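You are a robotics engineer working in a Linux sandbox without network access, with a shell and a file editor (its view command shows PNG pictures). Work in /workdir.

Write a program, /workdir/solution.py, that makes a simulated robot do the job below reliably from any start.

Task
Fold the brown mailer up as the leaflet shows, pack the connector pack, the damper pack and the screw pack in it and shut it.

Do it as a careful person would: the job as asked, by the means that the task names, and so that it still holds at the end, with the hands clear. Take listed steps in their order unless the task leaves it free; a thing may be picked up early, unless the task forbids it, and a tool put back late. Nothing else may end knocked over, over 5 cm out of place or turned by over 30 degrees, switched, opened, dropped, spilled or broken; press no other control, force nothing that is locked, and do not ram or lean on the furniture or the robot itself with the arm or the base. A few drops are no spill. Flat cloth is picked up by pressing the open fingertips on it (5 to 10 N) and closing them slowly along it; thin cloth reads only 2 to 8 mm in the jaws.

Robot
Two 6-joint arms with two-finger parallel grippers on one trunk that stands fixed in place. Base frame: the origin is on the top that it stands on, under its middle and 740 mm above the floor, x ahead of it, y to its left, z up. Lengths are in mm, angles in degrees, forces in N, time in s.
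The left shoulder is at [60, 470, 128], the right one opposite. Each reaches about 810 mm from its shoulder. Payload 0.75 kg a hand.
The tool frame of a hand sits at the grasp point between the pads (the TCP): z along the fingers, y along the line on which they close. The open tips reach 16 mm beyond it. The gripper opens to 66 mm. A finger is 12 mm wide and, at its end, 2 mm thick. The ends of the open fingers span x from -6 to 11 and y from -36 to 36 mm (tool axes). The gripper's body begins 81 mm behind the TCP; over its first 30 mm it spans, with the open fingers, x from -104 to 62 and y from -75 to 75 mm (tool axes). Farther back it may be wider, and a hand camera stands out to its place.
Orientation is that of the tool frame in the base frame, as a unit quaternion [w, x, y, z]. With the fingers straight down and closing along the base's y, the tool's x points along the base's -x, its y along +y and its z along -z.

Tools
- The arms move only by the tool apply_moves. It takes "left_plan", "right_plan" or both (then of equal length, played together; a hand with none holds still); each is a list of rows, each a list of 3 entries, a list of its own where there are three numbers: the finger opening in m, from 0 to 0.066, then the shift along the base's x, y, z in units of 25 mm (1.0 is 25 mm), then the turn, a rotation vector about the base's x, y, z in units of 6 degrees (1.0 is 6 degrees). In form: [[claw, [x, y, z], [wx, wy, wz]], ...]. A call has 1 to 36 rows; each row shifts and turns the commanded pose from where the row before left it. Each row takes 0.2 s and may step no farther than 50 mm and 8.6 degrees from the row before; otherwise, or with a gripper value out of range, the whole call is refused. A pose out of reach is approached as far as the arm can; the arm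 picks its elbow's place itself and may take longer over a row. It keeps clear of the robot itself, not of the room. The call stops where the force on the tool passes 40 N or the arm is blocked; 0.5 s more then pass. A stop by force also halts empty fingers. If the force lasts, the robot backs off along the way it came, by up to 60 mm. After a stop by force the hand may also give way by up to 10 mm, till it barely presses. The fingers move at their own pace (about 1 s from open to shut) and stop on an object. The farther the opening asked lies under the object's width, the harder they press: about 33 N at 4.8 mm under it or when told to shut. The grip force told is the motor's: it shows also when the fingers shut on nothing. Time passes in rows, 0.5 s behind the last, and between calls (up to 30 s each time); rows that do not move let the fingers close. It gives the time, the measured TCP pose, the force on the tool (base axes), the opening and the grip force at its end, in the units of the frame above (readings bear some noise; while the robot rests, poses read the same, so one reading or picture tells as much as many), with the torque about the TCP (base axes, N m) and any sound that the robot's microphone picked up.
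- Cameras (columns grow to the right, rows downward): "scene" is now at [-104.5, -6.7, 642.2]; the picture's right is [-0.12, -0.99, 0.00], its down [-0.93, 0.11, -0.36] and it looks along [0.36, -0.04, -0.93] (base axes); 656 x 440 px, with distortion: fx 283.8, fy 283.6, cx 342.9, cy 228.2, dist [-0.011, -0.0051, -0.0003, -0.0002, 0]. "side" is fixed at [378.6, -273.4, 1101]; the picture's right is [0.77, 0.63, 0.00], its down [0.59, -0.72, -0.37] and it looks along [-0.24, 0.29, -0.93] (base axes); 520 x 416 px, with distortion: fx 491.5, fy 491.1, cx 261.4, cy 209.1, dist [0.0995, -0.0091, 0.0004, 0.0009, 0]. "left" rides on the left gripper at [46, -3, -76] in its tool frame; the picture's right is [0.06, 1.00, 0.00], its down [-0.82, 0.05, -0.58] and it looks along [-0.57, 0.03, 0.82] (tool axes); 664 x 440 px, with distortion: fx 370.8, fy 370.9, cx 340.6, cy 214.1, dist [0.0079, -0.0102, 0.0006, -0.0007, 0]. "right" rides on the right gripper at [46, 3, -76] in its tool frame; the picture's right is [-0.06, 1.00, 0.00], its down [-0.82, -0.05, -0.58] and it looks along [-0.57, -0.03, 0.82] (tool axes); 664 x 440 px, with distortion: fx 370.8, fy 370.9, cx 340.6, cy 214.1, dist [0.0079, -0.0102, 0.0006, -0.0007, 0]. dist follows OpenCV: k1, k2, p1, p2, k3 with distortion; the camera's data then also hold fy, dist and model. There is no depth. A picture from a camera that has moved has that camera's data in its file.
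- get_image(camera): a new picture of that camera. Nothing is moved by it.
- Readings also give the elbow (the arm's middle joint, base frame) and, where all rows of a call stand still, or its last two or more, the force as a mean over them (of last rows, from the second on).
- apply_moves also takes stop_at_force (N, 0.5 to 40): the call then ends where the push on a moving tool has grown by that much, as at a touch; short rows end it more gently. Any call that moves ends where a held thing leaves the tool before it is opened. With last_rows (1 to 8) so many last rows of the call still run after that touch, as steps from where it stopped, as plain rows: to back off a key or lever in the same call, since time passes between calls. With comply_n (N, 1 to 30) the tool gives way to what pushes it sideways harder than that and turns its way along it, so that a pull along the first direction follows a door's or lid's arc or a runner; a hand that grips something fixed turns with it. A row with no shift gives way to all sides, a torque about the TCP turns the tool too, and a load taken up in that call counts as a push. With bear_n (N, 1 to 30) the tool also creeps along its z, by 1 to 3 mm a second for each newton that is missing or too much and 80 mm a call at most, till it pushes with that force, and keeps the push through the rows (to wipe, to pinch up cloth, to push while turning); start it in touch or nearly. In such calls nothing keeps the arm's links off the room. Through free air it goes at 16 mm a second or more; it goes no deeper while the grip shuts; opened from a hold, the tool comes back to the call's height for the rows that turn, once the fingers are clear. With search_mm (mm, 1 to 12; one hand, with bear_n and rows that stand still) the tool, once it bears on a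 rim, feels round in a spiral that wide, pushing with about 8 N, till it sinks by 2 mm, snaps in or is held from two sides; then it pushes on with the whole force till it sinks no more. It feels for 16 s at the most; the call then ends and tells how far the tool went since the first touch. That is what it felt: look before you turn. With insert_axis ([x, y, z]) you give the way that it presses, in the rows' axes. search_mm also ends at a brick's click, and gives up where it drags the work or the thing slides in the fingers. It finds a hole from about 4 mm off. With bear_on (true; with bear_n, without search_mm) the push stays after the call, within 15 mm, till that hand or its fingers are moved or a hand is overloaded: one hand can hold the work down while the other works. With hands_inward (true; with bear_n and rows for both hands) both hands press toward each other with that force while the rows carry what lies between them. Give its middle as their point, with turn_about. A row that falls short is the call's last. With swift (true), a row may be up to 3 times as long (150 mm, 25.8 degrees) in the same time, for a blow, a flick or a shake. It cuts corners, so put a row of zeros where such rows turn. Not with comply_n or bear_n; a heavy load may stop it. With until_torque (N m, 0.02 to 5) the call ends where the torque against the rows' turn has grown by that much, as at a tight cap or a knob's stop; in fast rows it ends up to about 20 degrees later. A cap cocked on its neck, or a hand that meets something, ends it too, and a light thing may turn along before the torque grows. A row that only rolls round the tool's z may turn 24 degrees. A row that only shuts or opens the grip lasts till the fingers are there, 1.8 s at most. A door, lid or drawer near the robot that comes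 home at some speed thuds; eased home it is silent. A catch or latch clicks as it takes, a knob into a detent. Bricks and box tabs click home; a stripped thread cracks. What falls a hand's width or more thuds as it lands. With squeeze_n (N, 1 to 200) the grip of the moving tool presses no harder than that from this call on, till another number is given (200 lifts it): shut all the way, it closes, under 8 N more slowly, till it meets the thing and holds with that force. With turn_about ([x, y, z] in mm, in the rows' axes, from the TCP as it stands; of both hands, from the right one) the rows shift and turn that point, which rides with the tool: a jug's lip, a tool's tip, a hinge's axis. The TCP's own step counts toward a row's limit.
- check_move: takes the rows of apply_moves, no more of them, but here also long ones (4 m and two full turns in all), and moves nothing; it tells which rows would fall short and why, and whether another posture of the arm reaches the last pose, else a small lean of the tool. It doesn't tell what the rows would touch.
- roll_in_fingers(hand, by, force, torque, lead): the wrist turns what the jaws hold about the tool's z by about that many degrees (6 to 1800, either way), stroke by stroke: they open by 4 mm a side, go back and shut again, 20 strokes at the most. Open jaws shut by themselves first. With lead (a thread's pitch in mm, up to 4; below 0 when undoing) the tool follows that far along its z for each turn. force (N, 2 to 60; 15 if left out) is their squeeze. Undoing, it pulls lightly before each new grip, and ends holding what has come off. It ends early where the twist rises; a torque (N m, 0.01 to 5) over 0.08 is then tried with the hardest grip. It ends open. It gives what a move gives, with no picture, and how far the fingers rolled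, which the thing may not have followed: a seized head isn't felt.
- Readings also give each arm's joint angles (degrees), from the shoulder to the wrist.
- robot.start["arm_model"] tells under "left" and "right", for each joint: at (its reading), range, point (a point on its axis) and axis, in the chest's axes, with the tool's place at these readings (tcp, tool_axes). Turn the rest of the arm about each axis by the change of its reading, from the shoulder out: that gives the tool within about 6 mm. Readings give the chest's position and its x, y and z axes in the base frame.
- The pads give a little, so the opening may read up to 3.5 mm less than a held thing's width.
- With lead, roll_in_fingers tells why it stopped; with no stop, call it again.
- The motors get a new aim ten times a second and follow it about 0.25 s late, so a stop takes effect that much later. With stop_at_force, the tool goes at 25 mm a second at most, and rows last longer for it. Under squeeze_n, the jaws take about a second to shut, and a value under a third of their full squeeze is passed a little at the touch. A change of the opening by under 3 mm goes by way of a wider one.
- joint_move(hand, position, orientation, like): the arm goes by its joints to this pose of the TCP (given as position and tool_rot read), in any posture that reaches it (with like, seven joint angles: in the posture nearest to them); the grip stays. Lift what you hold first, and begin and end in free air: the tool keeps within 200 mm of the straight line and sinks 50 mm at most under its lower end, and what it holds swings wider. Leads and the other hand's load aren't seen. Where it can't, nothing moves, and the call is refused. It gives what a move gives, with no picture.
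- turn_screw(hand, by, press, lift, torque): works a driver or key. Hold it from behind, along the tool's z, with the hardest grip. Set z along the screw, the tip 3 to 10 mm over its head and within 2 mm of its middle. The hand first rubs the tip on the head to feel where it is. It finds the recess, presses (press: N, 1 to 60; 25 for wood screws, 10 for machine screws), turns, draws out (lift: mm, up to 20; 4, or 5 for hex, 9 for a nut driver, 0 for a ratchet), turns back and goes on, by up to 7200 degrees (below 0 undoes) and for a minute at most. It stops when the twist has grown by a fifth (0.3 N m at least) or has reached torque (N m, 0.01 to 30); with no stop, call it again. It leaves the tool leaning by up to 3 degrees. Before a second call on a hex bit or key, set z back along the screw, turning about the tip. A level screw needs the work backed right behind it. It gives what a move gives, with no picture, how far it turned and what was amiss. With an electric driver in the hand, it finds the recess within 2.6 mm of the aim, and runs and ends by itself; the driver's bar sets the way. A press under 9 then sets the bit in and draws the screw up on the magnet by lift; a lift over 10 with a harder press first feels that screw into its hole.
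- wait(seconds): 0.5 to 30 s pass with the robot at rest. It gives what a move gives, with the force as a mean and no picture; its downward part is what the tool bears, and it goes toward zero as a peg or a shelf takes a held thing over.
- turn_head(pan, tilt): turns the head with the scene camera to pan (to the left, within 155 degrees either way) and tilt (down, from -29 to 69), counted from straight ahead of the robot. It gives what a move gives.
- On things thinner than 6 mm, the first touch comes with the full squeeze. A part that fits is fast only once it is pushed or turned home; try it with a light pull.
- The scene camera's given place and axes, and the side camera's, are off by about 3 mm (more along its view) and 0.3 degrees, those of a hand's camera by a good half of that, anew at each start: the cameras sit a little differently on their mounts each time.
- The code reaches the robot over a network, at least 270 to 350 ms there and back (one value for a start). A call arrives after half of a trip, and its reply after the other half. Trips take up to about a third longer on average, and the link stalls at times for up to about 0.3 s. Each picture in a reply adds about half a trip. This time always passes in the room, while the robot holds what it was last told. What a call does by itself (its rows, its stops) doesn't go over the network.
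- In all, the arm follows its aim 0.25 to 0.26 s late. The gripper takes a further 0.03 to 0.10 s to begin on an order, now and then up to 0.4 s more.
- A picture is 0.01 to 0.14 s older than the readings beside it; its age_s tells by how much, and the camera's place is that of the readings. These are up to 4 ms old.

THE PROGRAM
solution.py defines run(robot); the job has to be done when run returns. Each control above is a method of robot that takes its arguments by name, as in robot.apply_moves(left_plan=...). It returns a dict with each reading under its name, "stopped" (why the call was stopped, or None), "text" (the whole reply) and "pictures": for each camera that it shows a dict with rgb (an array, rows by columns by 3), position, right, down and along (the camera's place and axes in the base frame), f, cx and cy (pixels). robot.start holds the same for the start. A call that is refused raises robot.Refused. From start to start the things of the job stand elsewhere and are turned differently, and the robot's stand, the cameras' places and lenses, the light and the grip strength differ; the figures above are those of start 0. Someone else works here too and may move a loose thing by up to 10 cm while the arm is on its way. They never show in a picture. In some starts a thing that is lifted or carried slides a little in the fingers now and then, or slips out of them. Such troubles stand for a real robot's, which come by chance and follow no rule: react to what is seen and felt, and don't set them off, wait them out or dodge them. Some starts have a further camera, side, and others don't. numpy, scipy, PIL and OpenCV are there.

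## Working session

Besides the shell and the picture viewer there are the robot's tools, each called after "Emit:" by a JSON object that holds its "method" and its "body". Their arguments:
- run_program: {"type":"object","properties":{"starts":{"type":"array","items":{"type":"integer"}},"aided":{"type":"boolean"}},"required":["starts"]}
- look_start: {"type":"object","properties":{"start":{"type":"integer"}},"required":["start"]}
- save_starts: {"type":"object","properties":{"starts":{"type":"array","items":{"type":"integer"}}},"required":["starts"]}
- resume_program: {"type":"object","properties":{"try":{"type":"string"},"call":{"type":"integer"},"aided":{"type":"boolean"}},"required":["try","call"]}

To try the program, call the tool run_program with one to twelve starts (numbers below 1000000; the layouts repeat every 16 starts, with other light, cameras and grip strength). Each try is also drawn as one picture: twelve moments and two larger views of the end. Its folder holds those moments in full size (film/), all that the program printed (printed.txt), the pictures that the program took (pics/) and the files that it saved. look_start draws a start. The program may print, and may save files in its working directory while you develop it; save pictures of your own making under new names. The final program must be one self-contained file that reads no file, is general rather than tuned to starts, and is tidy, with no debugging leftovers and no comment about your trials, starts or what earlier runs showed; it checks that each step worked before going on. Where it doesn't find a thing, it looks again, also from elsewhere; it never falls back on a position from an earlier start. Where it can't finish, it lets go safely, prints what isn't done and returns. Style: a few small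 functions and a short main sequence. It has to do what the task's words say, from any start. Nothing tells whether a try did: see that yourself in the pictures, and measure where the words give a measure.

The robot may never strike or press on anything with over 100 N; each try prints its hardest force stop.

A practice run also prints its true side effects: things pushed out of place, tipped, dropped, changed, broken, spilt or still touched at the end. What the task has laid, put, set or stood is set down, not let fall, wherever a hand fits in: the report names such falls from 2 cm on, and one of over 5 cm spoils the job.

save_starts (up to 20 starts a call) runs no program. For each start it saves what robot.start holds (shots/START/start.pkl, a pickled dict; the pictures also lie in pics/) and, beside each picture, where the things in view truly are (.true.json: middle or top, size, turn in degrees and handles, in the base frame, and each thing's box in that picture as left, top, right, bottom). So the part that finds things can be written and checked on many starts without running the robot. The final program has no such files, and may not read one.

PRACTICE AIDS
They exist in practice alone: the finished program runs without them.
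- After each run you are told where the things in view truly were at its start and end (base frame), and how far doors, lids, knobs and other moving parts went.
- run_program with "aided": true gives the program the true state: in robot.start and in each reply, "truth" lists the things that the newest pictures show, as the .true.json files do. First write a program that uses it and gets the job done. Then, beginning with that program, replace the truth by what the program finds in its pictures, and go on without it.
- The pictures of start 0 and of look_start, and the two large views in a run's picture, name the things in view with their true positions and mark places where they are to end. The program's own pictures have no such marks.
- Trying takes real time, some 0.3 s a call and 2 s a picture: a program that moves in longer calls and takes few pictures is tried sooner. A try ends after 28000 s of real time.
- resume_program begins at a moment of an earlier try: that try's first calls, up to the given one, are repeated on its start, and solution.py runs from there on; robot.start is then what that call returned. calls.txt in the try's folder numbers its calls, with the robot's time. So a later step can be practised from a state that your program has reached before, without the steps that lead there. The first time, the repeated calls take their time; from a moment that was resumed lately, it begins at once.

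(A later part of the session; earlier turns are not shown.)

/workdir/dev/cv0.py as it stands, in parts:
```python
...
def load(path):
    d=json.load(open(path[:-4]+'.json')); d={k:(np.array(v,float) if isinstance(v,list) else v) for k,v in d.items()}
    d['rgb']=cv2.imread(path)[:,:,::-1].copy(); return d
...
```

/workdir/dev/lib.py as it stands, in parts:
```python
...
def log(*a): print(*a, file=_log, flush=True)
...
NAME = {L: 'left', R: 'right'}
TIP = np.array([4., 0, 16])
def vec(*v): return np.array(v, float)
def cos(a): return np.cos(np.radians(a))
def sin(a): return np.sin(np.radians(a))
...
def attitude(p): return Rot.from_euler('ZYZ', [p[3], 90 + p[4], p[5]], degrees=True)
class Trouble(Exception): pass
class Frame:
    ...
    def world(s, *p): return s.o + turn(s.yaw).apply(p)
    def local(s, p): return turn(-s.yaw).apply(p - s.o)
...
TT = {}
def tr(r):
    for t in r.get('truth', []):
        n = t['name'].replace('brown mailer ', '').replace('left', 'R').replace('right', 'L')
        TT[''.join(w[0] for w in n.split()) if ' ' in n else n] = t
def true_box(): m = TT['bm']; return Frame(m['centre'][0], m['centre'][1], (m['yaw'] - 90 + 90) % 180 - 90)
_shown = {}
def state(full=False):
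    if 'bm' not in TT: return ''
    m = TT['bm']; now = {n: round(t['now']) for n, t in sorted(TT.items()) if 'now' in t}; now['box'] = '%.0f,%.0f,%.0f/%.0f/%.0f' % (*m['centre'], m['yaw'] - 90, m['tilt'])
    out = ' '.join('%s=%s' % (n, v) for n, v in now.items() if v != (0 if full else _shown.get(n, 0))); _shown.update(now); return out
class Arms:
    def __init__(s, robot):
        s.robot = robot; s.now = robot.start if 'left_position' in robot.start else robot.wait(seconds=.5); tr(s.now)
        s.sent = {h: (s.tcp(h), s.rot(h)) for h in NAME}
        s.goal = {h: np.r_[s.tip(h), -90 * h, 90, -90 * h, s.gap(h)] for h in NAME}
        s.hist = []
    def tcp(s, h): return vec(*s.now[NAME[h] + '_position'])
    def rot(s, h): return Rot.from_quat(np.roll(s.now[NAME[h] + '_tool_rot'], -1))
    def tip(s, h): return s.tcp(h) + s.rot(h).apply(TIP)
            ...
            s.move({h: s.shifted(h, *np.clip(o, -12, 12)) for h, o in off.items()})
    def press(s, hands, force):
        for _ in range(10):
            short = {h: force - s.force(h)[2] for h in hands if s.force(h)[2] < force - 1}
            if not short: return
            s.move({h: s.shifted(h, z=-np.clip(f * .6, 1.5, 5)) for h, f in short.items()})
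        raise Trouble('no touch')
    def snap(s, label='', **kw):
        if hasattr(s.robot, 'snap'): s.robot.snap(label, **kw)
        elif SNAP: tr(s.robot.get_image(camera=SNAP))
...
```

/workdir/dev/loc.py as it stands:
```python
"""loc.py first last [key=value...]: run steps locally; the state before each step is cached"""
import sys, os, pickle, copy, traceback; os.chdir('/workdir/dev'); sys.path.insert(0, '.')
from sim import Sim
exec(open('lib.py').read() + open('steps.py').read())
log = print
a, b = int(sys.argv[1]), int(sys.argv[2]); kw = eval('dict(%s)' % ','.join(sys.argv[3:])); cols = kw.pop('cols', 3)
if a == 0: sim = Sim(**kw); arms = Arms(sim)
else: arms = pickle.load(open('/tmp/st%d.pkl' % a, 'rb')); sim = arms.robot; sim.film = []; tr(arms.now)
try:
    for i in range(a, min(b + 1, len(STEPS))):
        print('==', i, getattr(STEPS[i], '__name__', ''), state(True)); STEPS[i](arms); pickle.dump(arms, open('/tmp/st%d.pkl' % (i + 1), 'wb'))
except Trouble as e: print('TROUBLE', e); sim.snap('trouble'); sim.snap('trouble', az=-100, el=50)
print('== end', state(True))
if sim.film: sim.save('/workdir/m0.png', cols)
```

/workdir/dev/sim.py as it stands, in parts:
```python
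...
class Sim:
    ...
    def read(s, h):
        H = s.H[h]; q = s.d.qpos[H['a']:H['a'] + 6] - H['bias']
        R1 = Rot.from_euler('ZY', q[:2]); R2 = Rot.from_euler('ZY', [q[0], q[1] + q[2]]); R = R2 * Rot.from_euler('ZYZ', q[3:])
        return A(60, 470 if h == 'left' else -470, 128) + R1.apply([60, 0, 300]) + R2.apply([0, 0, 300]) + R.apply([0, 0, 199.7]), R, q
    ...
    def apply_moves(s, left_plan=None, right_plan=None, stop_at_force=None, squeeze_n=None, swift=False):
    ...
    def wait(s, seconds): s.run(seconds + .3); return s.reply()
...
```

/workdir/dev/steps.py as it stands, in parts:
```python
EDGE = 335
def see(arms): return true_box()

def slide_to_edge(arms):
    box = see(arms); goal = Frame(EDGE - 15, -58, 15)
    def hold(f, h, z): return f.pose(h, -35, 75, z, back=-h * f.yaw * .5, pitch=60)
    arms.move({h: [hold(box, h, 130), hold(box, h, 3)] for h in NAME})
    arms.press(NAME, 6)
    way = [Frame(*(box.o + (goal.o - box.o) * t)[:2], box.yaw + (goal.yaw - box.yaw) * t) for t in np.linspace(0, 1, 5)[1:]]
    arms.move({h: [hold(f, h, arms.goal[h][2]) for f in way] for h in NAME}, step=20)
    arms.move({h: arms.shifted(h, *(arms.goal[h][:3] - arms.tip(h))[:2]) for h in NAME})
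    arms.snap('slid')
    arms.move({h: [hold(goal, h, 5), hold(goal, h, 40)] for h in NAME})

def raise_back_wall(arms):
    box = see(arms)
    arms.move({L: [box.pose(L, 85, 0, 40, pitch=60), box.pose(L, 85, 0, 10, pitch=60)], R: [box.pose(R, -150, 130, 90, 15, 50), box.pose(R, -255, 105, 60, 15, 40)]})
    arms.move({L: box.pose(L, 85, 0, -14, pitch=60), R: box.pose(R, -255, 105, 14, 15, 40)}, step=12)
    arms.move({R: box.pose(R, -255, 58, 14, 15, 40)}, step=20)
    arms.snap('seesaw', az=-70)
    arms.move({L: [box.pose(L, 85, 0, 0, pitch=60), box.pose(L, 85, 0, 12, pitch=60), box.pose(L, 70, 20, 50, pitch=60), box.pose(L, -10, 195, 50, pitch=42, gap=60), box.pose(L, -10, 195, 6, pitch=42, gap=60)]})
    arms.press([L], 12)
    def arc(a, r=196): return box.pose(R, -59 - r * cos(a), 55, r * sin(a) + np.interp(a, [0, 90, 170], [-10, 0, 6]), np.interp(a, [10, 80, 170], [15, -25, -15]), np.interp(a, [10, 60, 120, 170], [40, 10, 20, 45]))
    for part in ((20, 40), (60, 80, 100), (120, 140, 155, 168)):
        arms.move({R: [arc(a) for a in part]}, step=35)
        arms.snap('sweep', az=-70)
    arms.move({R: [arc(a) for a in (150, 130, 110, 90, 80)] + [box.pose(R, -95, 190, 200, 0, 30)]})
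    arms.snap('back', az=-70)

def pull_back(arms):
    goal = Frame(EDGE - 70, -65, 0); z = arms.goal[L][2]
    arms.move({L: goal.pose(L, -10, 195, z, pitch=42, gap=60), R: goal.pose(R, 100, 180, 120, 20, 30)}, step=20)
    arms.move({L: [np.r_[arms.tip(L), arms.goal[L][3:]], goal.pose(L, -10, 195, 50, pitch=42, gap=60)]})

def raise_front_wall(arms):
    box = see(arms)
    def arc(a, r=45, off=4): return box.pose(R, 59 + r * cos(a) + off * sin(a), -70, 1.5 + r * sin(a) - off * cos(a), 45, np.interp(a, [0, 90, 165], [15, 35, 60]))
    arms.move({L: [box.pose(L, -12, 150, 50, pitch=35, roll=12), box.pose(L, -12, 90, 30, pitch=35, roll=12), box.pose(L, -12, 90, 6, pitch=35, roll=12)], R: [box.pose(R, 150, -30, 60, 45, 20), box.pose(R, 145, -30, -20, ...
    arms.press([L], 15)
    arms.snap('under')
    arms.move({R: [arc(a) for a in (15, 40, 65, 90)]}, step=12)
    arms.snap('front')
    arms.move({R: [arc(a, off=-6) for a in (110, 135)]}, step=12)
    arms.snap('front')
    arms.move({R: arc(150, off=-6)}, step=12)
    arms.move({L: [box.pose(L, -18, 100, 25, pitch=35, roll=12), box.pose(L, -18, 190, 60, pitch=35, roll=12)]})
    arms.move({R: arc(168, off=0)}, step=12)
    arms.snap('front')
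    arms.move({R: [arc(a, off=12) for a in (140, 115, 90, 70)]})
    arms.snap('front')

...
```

```bash
cd /workdir; cat > /tmp/lag.py <<'E'
import os,sys; os.chdir('/workdir/dev'); sys.path.insert(0,'.')
exec(open('lib.py').read()); from sim import ik
np.set_printoptions(precision=2)
for run in sys.argv[1:]:
    out,m=pickle.load(open('../runs/%s/cal.pkl'%run,'rb')); H=pickle.load(open('../runs/%s/hist.pkl'%run,'rb'))
    for h in NAME:
        E=[];Dr=[];Q=[]
        for i,(o,hi) in enumerate(zip([o for o in out[1:] if o[0]==h],H)):
            if i==0: continue
            now=o[2]; n=NAME[h]
            q=ik(n,vec(*now[n+'_position']),Rot.from_quat(np.roll(now[n+'_tool_rot'],-1)))[0]; c=ik(n,hi[2][h][0],Rot.from_quat(hi[2][h][1]))[0]
            g=hi[1][h]*.8+.2*H[i-1][1][h]; p=ik(n,g[:3]-attitude(g).apply(TIP),attitude(g))[0]
            E.append(np.degrees(q-c)); Dr.append(np.clip(np.degrees(c-p)/.5,-1,1)); Q.append(q)
        E,Dr=np.array(E),np.array(Dr)
        if run==sys.argv[1]: print(np.hstack([E,np.round(Dr)]))
        f=[np.linalg.lstsq(np.c_[np.ones(10),-Dr[:,j]],E[:,j],rcond=None) for j in range(6)]
        print(run,n,'bias',np.array([x[0][0] for x in f]),'slack',np.array([x[0][1] for x in f]),'res',np.sqrt([x[1][0]/8 for x in f]))
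E
python3 /tmp/lag.py 014_start7 014_start22 014_start27
```

```text
[[ 0.28  0.9   0.43 -0.37 -0.35  0.39  1.   -1.    1.    0.   -1.    1.  ]
 [ 0.07  0.71  0.36 -0.52  0.08  0.51  1.   -1.    1.   -1.   -1.    1.  ]
 [ 0.31 -0.33  0.79 -0.64 -0.36  0.41 -1.    1.   -1.    1.    1.   -0.  ]
 [-0.37  0.62  0.11  2.    0.06 -2.03 -1.   -1.    1.   -1.   -1.   -1.  ]
 [-0.02  0.18  0.51 -0.69  0.5   0.31  1.    1.   -1.    1.    1.    1.  ]
 [ 0.13  0.2   0.65 -0.44  0.49  0.78  1.    1.   -1.   -0.    1.   -1.  ]
 [-0.04  0.92  0.25 -0.01 -0.22 -0.01  1.   -1.    1.   -1.   -1.   -1.  ]
 [-0.68  0.13  0.27  0.32 -1.39 -0.76 -1.   -1.    1.   -1.   -1.   -1.  ]
 [-0.31 -0.07  1.01  0.47 -0.36 -0.83 -1.    1.   -1.    1.    1.    1.  ]
 [-0.09  1.96 -0.12  0.57  0.15 -0.2  -1.   -1.   -1.   -0.    1.   -1.  ]]
014_start7 left bias [-0.08  0.43  0.43  0.02 -0.14 -0.11] slack [-0.19  0.44  0.14  0.34 -0.22 -0.25] res [0.26 0.5  0.31 0.81 0.52 0.86]
[[-0.57  0.2  -0.42  0.35  0.46 -0.84 -1.   -1.    1.   -0.   -1.   -1.  ]
 [-0.6   0.21 -0.13  0.61  0.56 -0.8  -1.   -1.    1.    1.   -1.   -1.  ]
 [-0.42 -0.49  0.26  0.32  0.15 -0.17  1.    1.   -1.   -1.    1.    1.  ]
 [ 0.34  0.45 -0.78 -2.74  0.4   2.93  1.   -1.    1.    1.   -1.    1.  ]
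 [-0.26  0.23 -0.27  0.84  1.36 -0.39 -1.    1.   -1.   -1.    1.   -1.  ]
 [-0.37  0.43 -0.27  0.49  1.3  -0.54 -1.    1.   -1.   -1.    1.    1.  ]
 [ 0.05 -0.1   0.06  0.06 -0.17  0.7  -1.   -0.    1.    1.    1.    1.  ]
 [ 0.23 -0.5  -0.65 -2.04 -0.92  3.06  1.   -1.    1.    1.   -1.    1.  ]
 [ 0.11 -0.48  0.63 -0.63  0.24  0.77  1.    1.   -1.   -1.    1.    1.  ]
 [-0.01  0.85 -0.17 -0.58  0.83  0.27  1.   -1.   -1.    0.    1.    1.  ]]
014_start7 right bias [-0.15  0.06 -0.17 -0.32  0.37  0.16] slack [-0.2   0.16  0.21  0.65 -0.25 -0.84] res [0.28 0.46 0.37 1.09 0.66 1.25]
014_start22 left bias [ 0.01  0.52  0.5   0.06 -0.03 -0.12] slack [-0.22  0.55  0.25  0.33 -0.19 -0.28] res [0.17 0.31 0.28 0.77 0.45 0.73]
014_start22 right bias [-0.15 -0.26  0.09 -0.27  0.3   0.06] slack [-0.41  0.13  0.24  0.68 -0.21 -0.85] res [0.32 0.53 0.2  1.04 0.61 1.27]
014_start27 left bias [-0.18  0.27  0.47  0.23 -0.03 -0.55] slack [-0.21  0.47  0.35  0.56 -0.28 -0.43] res [0.26 0.42 0.37 1.06 0.79 1.04]
014_start27 right bias [-0.05  0.   -0.15 -0.37  0.3   0.27] slack [-0.22  0.06  0.22  0.68 -0.25 -0.64] res [0.43 0.55 0.48 1.06 0.73 1.22]
```

```bash
cd /workdir; python3 - <<'E'
s=open('dev/lib.py').read()
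a=s.index("class Arms:")
s=s[:a]+'''def shoulder(h): return vec(60, 470 * h, 128)
def forward(h, q):
    fore = Rot.from_euler('ZY', [q[0], q[1] + q[2]], degrees=True)
    tool = fore * Rot.from_euler('ZYZ', q[3:], degrees=True)
    elbow = shoulder(h) + Rot.from_euler('ZY', q[:2], degrees=True).apply([60, 0, 300])
    return elbow + fore.apply([0, 0, 300]) + tool.apply([0, 0, 199.7]), tool
def joints(h, tcp, tool):
    wrist = tcp - tool.apply([0, 0, 199.7]) - shoulder(h)
    span, upper = min(np.linalg.norm(wrist), 605), np.hypot(60, 300)
    waist = np.arctan2(wrist[1], wrist[0])
    lean = np.arctan2(np.hypot(*wrist[:2]), wrist[2]) - np.arccos((upper ** 2 + span ** 2 - 300 ** 2) / (2 * upper * span))
    bend = np.arccos((span ** 2 - upper ** 2 - 300 ** 2) / (600 * upper))
    crank = np.arctan2(60, 300)
    hand = (Rot.from_euler('ZY', [waist, lean + bend]).inv() * tool).as_euler('ZYZ')
    return np.degrees(np.r_[waist, lean - crank, bend + crank, hand])
def with_offsets(h, tcp, tool, offsets):
    q = joints(h, tcp, tool); moved, turned = forward(h, q + offsets)
    return tcp + moved - forward(h, q)[0], turned
class Arms:
    def __init__(s, robot):
        s.robot = robot; s.now = robot.start if 'left_position' in robot.start else robot.wait(seconds=.5); tr(s.now)
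        s.offsets = {h: np.zeros(6) for h in NAME}; s.trim = {h: np.zeros(3) for h in NAME}
        s.sent = {h: s.reading(h) for h in NAME}
        s.goal = {h: np.r_[s.tip(h), -90 * h, 90, -90 * h, s.gap(h)] for h in NAME}
    def reading(s, h): return vec(*s.now[NAME[h] + '_position']), Rot.from_quat(np.roll(s.now[NAME[h] + '_tool_rot'], -1))
    def pose(s, h): return with_offsets(h, *s.reading(h), s.offsets[h])
    def tip(s, h): tcp, tool = s.pose(h); return tcp + tool.apply(TIP)
    def gap(s, h): return s.now[NAME[h] + '_finger_gap']
    def force(s, h): return vec(*s.now[NAME[h] + '_wrist_force'])
    def command(s, h, p):
        tool = attitude(p)
        return with_offsets(h, p[:3] + s.trim[h] - tool.apply(TIP), tool, -s.offsets[h])
    def move(s, paths, step=40, rest=0, **kw):
        paths = {h: np.atleast_2d(p) for h, p in paths.items()}; rows = {h: [] for h in paths}; low = {}
        for k in range(max(map(len, paths.values()))):
            ends = {h: p[min(k, len(p) - 1)] for h, p in paths.items()}; n = 1
            for h, end in ends.items():
                way = [attitude(p) for p in np.linspace(s.goal[h], end, 7)]
                swing = 6 * max(np.degrees((b * a.inv()).magnitude()) for a, b in zip(way, way[1:]))
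                n = max(n, int(np.ceil(swing / 7.8)), int(np.ceil(np.linalg.norm(end[:3] - s.goal[h][:3]) / step)))
            for h, end in ends.items():
                for p in np.linspace(s.goal[h], end, n + 1)[1:]:
                    (tcp, tool), (tcp0, tool0) = s.command(h, p), s.sent[h]; q = joints(h, tcp, tool)
                    if q[4] < 14 or abs(q[3]) > 165 or abs(q[5]) > 165 or q[1] > 67 or q[2] > 168 or q[2] < 30: low[h] = q
                    rows[h].append([float(np.clip(p[6], 0, 66)) / 1000, ((tcp - tcp0) / 25).tolist(), ((tool * tool0.inv()).as_rotvec(degrees=True) / 6).tolist()])
                    s.sent[h], s.goal[h] = (tcp, tool), p
        for r in rows.values(): r += [[r[-1][0], [0, 0, 0], [0, 0, 0]]] * rest
        if low: log('   !! joints', low)
        for i in range(0, len(r), 36):
            s.now = s.robot.apply_moves(**{NAME[h] + '_plan': r[i:i + 36] for h, r in rows.items()}, **kw); tr(s.now)
            extra = [l for l in s.now['text'].split('\\n') if not l.startswith(('clock', 'left_', 'right_', 'chest', 'head', 'left joints', 'right joints'))]
            if extra: log('   !!', ' | '.join(extra)[:400])
            cut = s.now['stopped'] or 'out of reach' in s.now['text']
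            if cut: break
        B = true_box() if 'bm' in TT else Frame(0, 0, 0); f = lambda v: '(%d %d %d)' % tuple(np.round(v))
        log('%.0f' % s.now['clock'], *['%s%s e%s F%s g%.0f' % (NAME[h][0], f(B.local(s.tip(h))), f(s.tip(h) - s.goal[h][:3]), f(s.force(h)), s.gap(h)) for h in paths], '|', state())
        if cut: raise Trouble('a move was cut short')
    def shifted(s, h, x=0, y=0, z=0, gap=None):
        p = s.goal[h] + vec(x, y, z, 0, 0, 0, 0)
        if gap is not None: p[6] = gap
        return p
    def settle(s, *hands, tol=1.5):
        for _ in range(3):
            off = {h: s.goal[h][:3] - s.tip(h) for h in hands}
            if max(abs(o).max() for o in off.values()) < tol: break
            for h, o in off.items(): s.trim[h] = np.clip(s.trim[h] + o, -18, 18)
            s.move({h: s.goal[h] for h in hands})
'''+s[s.index("    def press"):]
open('dev/lib.py','w').write(s)
s=open('dev/steps.py').read()
a=s.index("def slide_to_edge"); b=s.index("def raise_back")
s=s[:a]+'''def slide_to_edge(arms):
    box = see(arms); goal = Frame(EDGE - 15, -58, 15); h = R
    def hold(f, z): return f.pose(h, -35, 30, z, 0, 90, 90, 66)
    arms.move({h: [hold(box, 130), hold(box, 4)]})
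    arms.press([h], 7); z = arms.goal[h][2]
    arms.move({h: hold(goal, z)}, step=20)
    arms.move({h: arms.shifted(h, *(arms.goal[h][:3] - arms.tip(h))[:2])})
    arms.move({h: [hold(goal, z), hold(goal, 5), hold(goal, 40)]})

'''+s[b:]
open('dev/steps.py','w').write(s)
E
time python3 dev/loc.py 0 9 cols=4
```

```text
== 0 slide_to_edge box=165,-93,1/-15/0
4 r(-34 -28 8) e(2 2 4) F(2 0 2) g66 | 
5 r(-34 -28 5) e(1 2 4) F(1 0 2) g66 | 
6 r(-35 -28 3) e(1 2 5) F(1 -1 10) g66 | 
9 r(-32 -27 3) e(-11 6 5) F(-6 -2 6) g66 | box=314,-62,1/2/0
10 r(-31 -28 3) e(-13 8 5) F(-6 0 7) g66 | box=322,-64,1/3/0
12 r(-32 -31 35) e(-2 0 -5) F(0 0 -1) g66 | 
== 1 raise_back_wall box=322,-64,1/3/0
16 l(88 0 16) e(3 0 6) F(1 1 1) g0 r(-253 -104 61) e(1 1 1) F(6 -2 1) g0 | 
   !! HIT foot/tuck flap 0.4
18 l(86 0 -5) e(2 -1 9) F(0 1 4) g0 r(-254 -102 16) e(2 2 2) F(3 -1 5) g0 | bw=-6 fw=-3 lid=-4 box=323,-65,3/3/7
   !! HIT foot/tuck flap 0.6
19 r(-256 -58 16) e(1 -1 2) F(4 -4 3) g0 | bw=-7 lid=-5 box=323,-65,3/3/9
   !! HIT foot/tuck flap 0.8
22 l(-9 193 10) e(1 -2 4) F(-1 -2 2) g60 | bw=-1 fw=-1 lid=0 box=321,-64,2/3/1
23 l(-8 193 7) e(1 -3 6) F(-1 0 7) g60 | bw=0 box=321,-65,2/3/0
24 l(-8 192 7) e(1 -4 10) F(-1 2 9) g60 | 
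25 l(-7 193 7) e(2 -4 11) F(0 3 12) g60 | box=321,-66,2/3/0
27 r(-209 -52 119) e(-1 1 -1) F(-3 4 -2) g0 | 
29 r(-26 -53 194) e(-2 0 1) F(-6 0 0) g0 | 
32 r(133 -53 49) e(-1 0 3) F(-3 -2 1) g0 | 
36 r(-95 -186 201) e(-2 2 1) F(-4 4 -1) g0 | fw=0
== 2 pull_back box=321,-66,2/3/0
38 l(-9 191 7) e(22 0 11) F(6 3 12) g60 r(52 -189 122) e(0 0 2) F(-3 -1 1) g0 | box=300,-60,2/4/0
40 l(-26 193 49) e(2 0 -1) F(3 0 -2) g60 | box=300,-60,1/5/0
== 3 raise_front_wall box=300,-60,1/5/0
   !! joints {-1: array([  35.6,   83.6,   17.7,   72.2,  100.6, -104.9])}
   !! right row 6 out of reach: far
42 l(-12 155 51) e(-6 65 45) F(0 3 3) g0 r(138 -3 70) e(40 -70 89) F(-8 -6 1) g0 | 
TROUBLE a move was cut short
== end box=300,-60,1/5/0
real	0m5.768s
user	0m5.876s
sys	0m0.068s
```

View /workdir/m0.png

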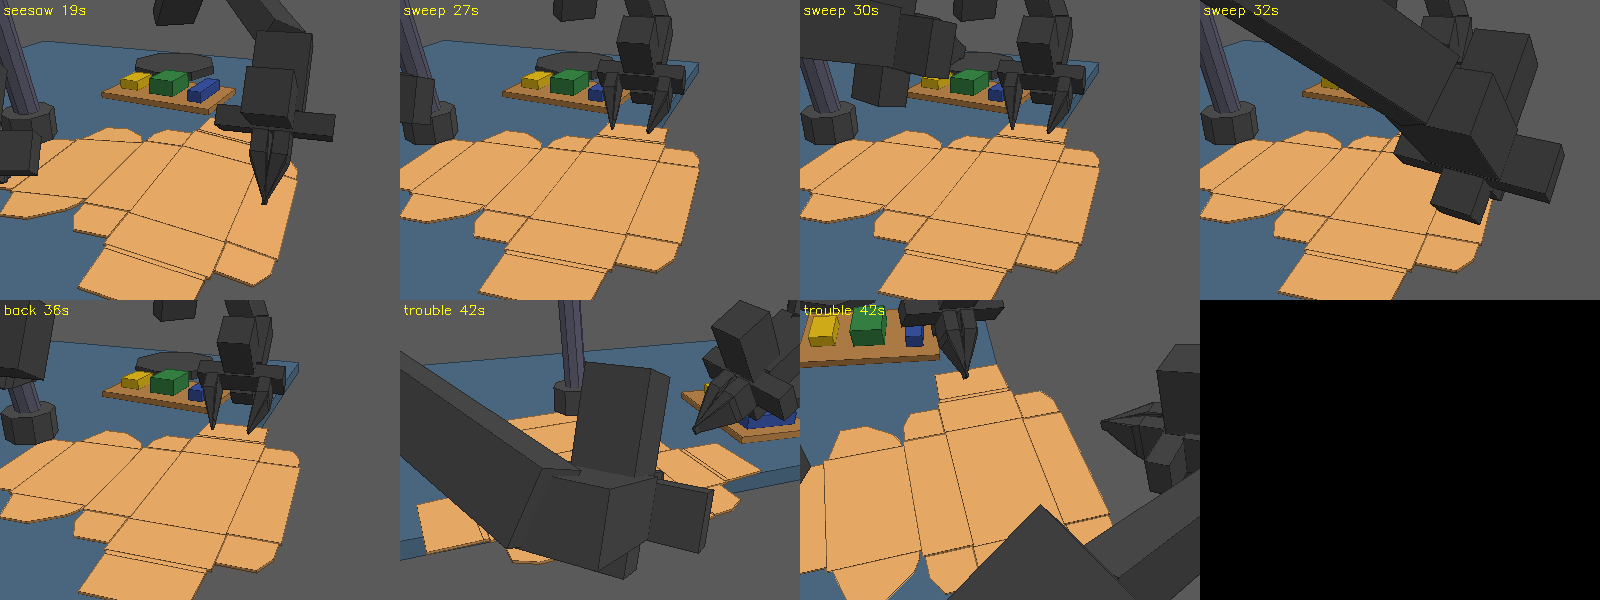

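```bash
cd /workdir; python3 - <<'E'
s=open('dev/steps.py').read()
a=s.index("def slide_to_edge"); b=s.index("def raise_back")
s=s[:a]+'''def carried(pose, box, goal):
    return np.r_[goal.world(*box.local(pose[:3])), pose[3] + goal.yaw - box.yaw, pose[4:]]

def drag(arms, h, goal):
    for _ in range(5):
        box = see(arms)
        if np.linalg.norm(box.o - goal.o) < 6 and abs(box.yaw - goal.yaw) < 2.5: break
        arms.move({h: carried(arms.goal[h], box, goal)}, step=20)
    here = np.r_[arms.tip(h)[:2], arms.goal[h][2:]]
    arms.move({h: [here, here + vec(0, 0, 12, 0, 0, 0, 0), here + vec(0, 0, 50, 0, 0, 0, 0)]})

def slide_to_edge(arms):
    box = see(arms)
    arms.move({R: [box.pose(R, -35, 20, z, 0, 90, 90, 66) for z in (130, 1)]})
    arms.press([R], 7)
    drag(arms, R, Frame(EDGE - 15, -58, 15))

'''+s[b:]
a=s.index("def pull_back"); b=s.index("def raise_front")
s=s[:a]+'''def pull_back(arms):
    goal = Frame(EDGE - 70, -70, 0)
    arms.move({L: arms.shifted(L, z=3), R: goal.pose(R, 100, 180, 120, 20, 30)})
    drag(arms, L, goal)

'''+s[b:]
open('dev/steps.py','w').write(s)
E
time python3 dev/loc.py 0 9 cols=4
```

```text
== 0 slide_to_edge box=165,-93,1/-15/0
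4 r(-34 -18 5) e(2 2 4) F(2 0 2) g66 | 
5 r(-34 -18 3) e(1 2 5) F(2 0 11) g66 | 
8 r(-33 -17 3) e(-11 6 5) F(-6 -1 5) g66 | box=313,-64,1/0/0
9 r(-36 -20 3) e(-10 4 5) F(-5 -2 5) g66 | box=330,-59,1/3/0
10 r(-40 -25 3) e(-9 4 5) F(-5 -1 10) g66 | box=331,-58,1/3/0
12 r(-43 -30 3) e(-7 4 5) F(-5 -1 10) g66 | 
13 r(-45 -36 3) e(-6 4 5) F(-5 -1 9) g66 | 
14 r(-46 -37 43) e(-1 -1 -5) F(1 0 -2) g66 | 
== 1 raise_back_wall box=331,-58,1/3/0
19 l(88 0 16) e(3 1 6) F(1 0 1) g0 r(-253 -104 61) e(1 1 1) F(6 -1 0) g0 | 
21 l(86 0 -8) e(2 0 6) F(1 0 1) g0 r(-254 -103 16) e(2 2 2) F(2 -2 5) g0 | bw=-1 box=332,-58,2/3/10
22 r(-254 -76 15) e(1 -2 1) F(3 -5 3) g0 | box=334,-55,2/0/11
25 l(-24 187 11) e(0 -3 5) F(-1 -2 4) g60 | Liw=1 Low=1 Lwt=1 bw=3 lid=2 box=335,-54,8/0/5
26 l(-24 187 7) e(0 -3 6) F(-1 0 6) g60 | Lbe=1 Liw=2 Low=2 Lwt=2 lid=3 box=335,-54,14/0/5
27 l(-23 186 7) e(1 -4 10) F(-2 3 11) g60 | 
28 l(-23 187 7) e(1 -5 11) F(-1 3 11) g60 | box=335,-55,14/0/5
30 r(-229 -64 118) e(-4 1 -3) F(-2 4 -2) g0 | Liw=7 Low=5 Lwt=7 Rlw=-1 bw=12 lid=6 box=347,-47,50/3/19
32 r(-58 -55 193) e(-5 1 -1) F(-6 1 0) g0 | Lbe=-3 Liw=3 Low=1 Lwt=3 bw=87 box=356,-52,18/6/6
35 r(92 -63 51) e(-5 4 4) F(-5 -1 1) g0 | Lbe=-7 Liw=1 Low=0 Lwt=-1 Rbe=-7 bw=121 lid=64 box=362,-52,1/8/0
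38 r(-144 -181 201) e(-2 2 1) F(-3 4 0) g0 | Lbe=-1 Liw=0 Rbe=-1 bw=62 lid=33
== 2 pull_back Lbe=-1 Lwt=-1 Rbe=-1 Rlw=-1 bw=62 lid=33 box=362,-52,1/8/0
40 l(-22 187 7) e(3 -6 8) F(1 -1 8) g60 r(-25 -195 122) e(-1 2 2) F(-4 2 1) g0 | Lwt=0 box=362,-52,2/8/0
42 l(-28 190 6) e(21 2 7) F(6 3 9) g60 | Rlw=0 bw=57 lid=32 box=319,-58,2/9/0
43 l(-32 195 6) e(20 2 7) F(6 4 9) g60 | lid=31 box=307,-61,1/12/0
44 l(-34 201 6) e(10 -3 7) F(5 1 7) g60 | box=302,-63,2/13/0
46 l(-34 206 7) e(0 -6 8) F(-1 -3 7) g60 | 
47 l(-28 211 7) e(-5 -5 8) F(-4 -1 7) g60 | 
48 l(-28 211 45) e(0 1 -4) F(1 1 -2) g60 | box=302,-63,1/13/0
== 3 raise_front_wall Lbe=-1 Rbe=-1 bw=57 lid=31 box=302,-63,1/13/0
   !! joints {-1: array([  37.7,   83.3,   17.7,   70.7,  106.3, -106.5])}
   !! right row 8 out of reach: far
51 l(-13 159 49) e(-16 67 43) F(4 1 -1) g6 r(126 -17 74) e(41 -80 92) F(-11 -6 1) g0 | bw=56
TROUBLE a move was cut short
== end Lbe=-1 Rbe=-1 bw=56 lid=31 box=302,-63,1/13/0
real	0m6.847s
user	0m6.729s
sys	0m0.129s
```

View /workdir/m0.png

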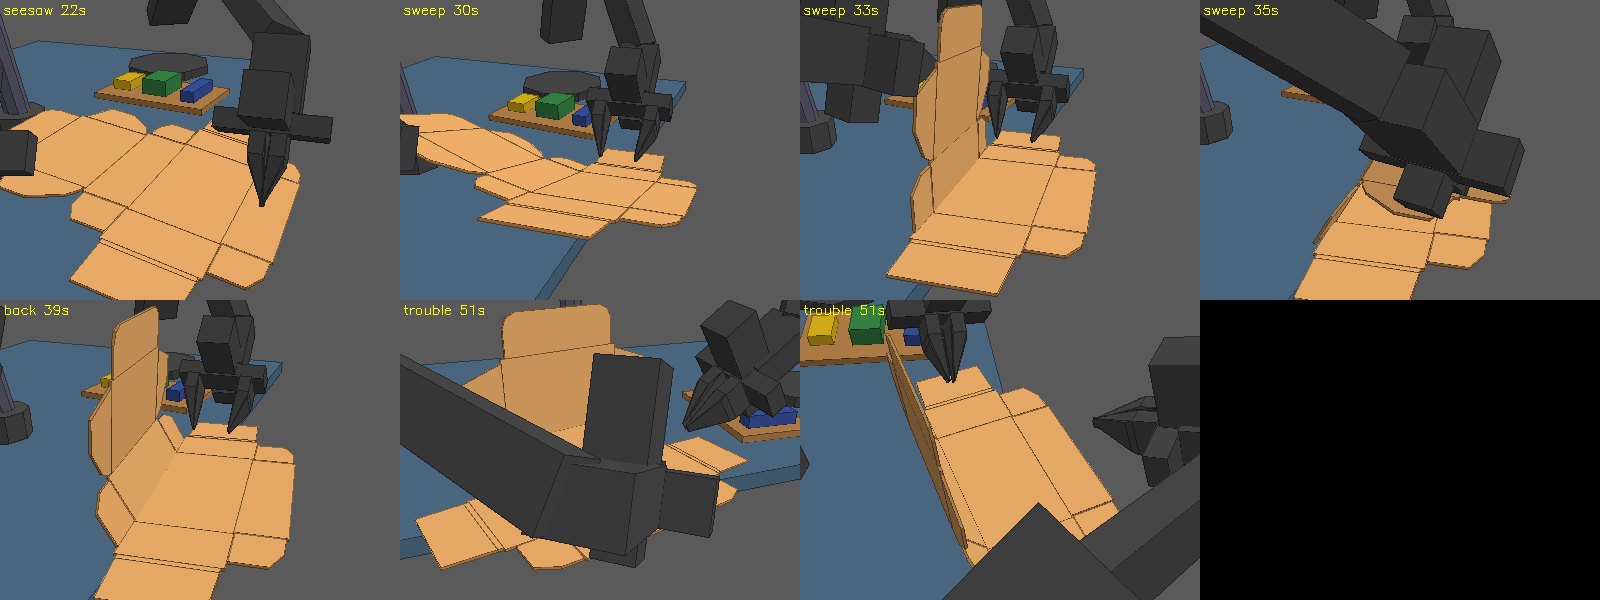

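```bash
cd /workdir; cat > dev/steps.py <<'E'
EDGE = 335
def see(arms): return true_box()
def up(pose, z): return pose + vec(0, 0, z, 0, 0, 0, 0)

def lift_off(arms, h, z=40):
    here = np.r_[arms.tip(h)[:2], arms.goal[h][2:]]
    return [here, up(here, 12), up(here, z)]

def turn_to_edge(arms):
    box = see(arms); goal = Frame(EDGE - 46, -80, 90); pivot = goal.world(-30, 0, 0)
    pin = np.r_[box.world(-30, 0, 3), -100, 48, 0, 0]
    arms.move({L: [up(pin, 130), pin]})
    arms.press([L], 6); z = arms.goal[L][2]
    arms.move({L: np.r_[pivot[:2], z, pin[3:]]}, step=20)
    arms.move({L: arms.shifted(L, *(pivot - arms.tip(L))[:2])})
    arms.move({L: np.r_[arms.tip(L)[:2], z - 8, pin[3:]]})
    for _ in range(5):
        left = goal.yaw - see(arms).yaw
        if abs(left) < 3: break
        pivot = arms.tip(L)
        def rim(a, z): return vec(pivot[0] + 135 * cos(a), pivot[1] + 135 * sin(a), z, 90, 85, 90, 0)
        way = np.linspace(-78 - np.clip(left, 0, 65), -78 + min(left, 0), 7)
        arms.move({R: [rim(way[0], 50), rim(way[0], 2)]})
        arms.press([R], 5)
        arms.move({R: [rim(a, arms.goal[R][2]) for a in way[1:] + 3 * np.sign(left)]}, step=25)
        arms.move({R: lift_off(arms, R)})
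    arms.snap('turned', el=45, dist=800)
    arms.move({L: lift_off(arms, L, 60)})

def wall_arc(box, h, y, a, pitch, swing=0, r=50, off=3):
    """Hand h behind the wall that faces it, which stands at the angle a."""
    return box.pose(h, h * (59 + r * cos(a) + off * sin(a)), h * y, 1.5 + r * sin(a) - off * cos(a), 90 * h + swing, pitch)

def raise_front_wall(arms):
    box = see(arms); hold = box.pose(R, -30, 28, 4, -90, 45)
    def arc(a, y, swing, **kw): return wall_arc(box, L, y, a, np.interp(a, [0, 50, 90, 170], [10, 18, 30, 45]), swing, **kw)
    arms.move({R: [up(hold, 50), up(hold, 20), hold], L: [box.pose(L, 160, -85, 60, 115, 20), box.pose(L, 150, -85, -22, 115, 10), arc(0, -68, 25, r=45, off=22)]})
    arms.press([R], 15)
    arms.move({L: [arc(a, -68, 25, r=45) for a in (15, 40, 65, 95)]}, step=14)
    arms.snap('front')
    arms.move({L: [arc(65, -68, 25, off=12), arc(45, -68, 25, off=18, r=60), arc(50, -28, 15, off=22, r=62), arc(55, -28, 10)]})
    arms.move({L: [arc(a, -28, 10) for a in (75, 95, 115, 135)]}, step=12)
    arms.snap('front')
    arms.move({L: [arc(a, -28, 10, r=47) for a in (155, 175)]}, step=12)
    arms.press([L], 13)
    arms.snap('front')

def raise_back_wall(arms):
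    box = see(arms)
    def arc(a, y, swing, **kw): return wall_arc(box, R, y, a, np.interp(a, [0, 60, 100, 170], [10, 15, 25, 55]), swing, **kw)
    arms.move({R: lift_off(arms, R) + [box.pose(R, -320, 85, 50, -65, 20), box.pose(R, -315, 85, -22, -65, 10), arc(0, -64, 25, r=208, off=22)]})
    arms.move({R: [arc(a, -64, 25, r=208) for a in range(10, 101, 10)]})
    arms.snap('lid')
    arms.move({R: [arc(a, -64, 25, r=208, off=10) for a in (85, 70, 55, 40)] + [box.pose(R, -180, 28, 50, -85, 15), arc(60, -28, 0, r=52)]})
    arms.snap('under')
    arms.move({R: [arc(a, -28, 0, r=52) for a in (75, 95, 115, 130)]}, step=12)
    arms.snap('back')
    arms.move({L: [box.pose(L, x, -28, z, 100, p) for x, z, p in ((25, 30, 35), (50, 50, 25), (90, 50, 20), (190, 60, 25))]}, step=25)
    arms.move({R: [arc(a, -28, 0, r=52) for a in (150, 172)]}, step=12)
    arms.press([R], 10)
    arms.snap('back')
    arms.move({R: [arc(a, -28, 0, r=52, off=8) for a in (150, 125, 100, 75)]}, step=20)
    arms.snap('back')

STEPS = [turn_to_edge, raise_front_wall, raise_back_wall]
E
sed -i "s/(m\['yaw'\] - 90 + 90) % 180 - 90/(m['yaw'] - 90 + 60) % 180 - 60/" dev/lib.py
time python3 dev/loc.py 0 9 cols=3
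```

```text
== 0 turn_to_edge box=165,-93,1/-15/0
5 l(-28 -1 9) e(2 -2 6) F(1 0 2) g0 | 
6 l(-28 -2 7) e(1 -2 6) F(1 3 6) g0 | 
9 l(41 8 7) e(-10 -5 6) F(-4 3 3) g0 | box=237,-111,1/-16/0
10 l(45 10 7) e(-13 -7 6) F(-4 0 3) g0 | box=241,-109,1/-16/0
11 l(45 10 7) e(2 -2 14) F(-1 6 10) g0 | box=242,-111,1/-16/0
14 r(-34 -96 5) e(3 1 3) F(2 -1 2) g0 | box=242,-112,1/-16/0
15 r(-35 -95 3) e(2 1 3) F(2 -1 2) g0 | 
16 r(-35 -95 3) e(2 2 5) F(1 -3 13) g0 | 
19 r(2 -107 3) e(-18 9 5) F(-13 -1 12) g0 | box=283,-131,1/11/0
21 r(1 -109 35) e(-1 -2 -4) F(2 -2 -2) g0 | 
23 r(-93 -45 6) e(2 1 4) F(2 -1 2) g0 | 
24 r(-93 -44 3) e(2 1 3) F(1 -1 2) g0 | 
25 r(-93 -44 3) e(2 2 5) F(1 -3 12) g0 | 
28 r(-59 -79 3) e(-18 10 5) F(-13 -1 11) g0 | Lbe=1 Rbe=1 box=320,-134,1/38/0
29 r(-60 -80 34) e(-1 -1 -4) F(1 -1 -2) g0 | Lbe=0
31 r(-118 -7 6) e(3 1 4) F(1 -1 2) g0 | 
32 r(-118 -6 3) e(2 1 3) F(1 -1 2) g0 | 
33 r(-118 -6 3) e(2 1 5) F(0 -3 12) g0 | 
   !! force on right [-33.1   2.5  30.6]
35 r(-106 -29 3) e(-69 10 5) F(4 0 1) g0 | Lbe=1 Row=-1 box=334,-133,1/46/0
TROUBLE a move was cut short
== end Lbe=1 Rbe=1 Row=-1 box=334,-133,1/46/0
real	0m5.576s
user	0m5.473s
sys	0m0.086s
```

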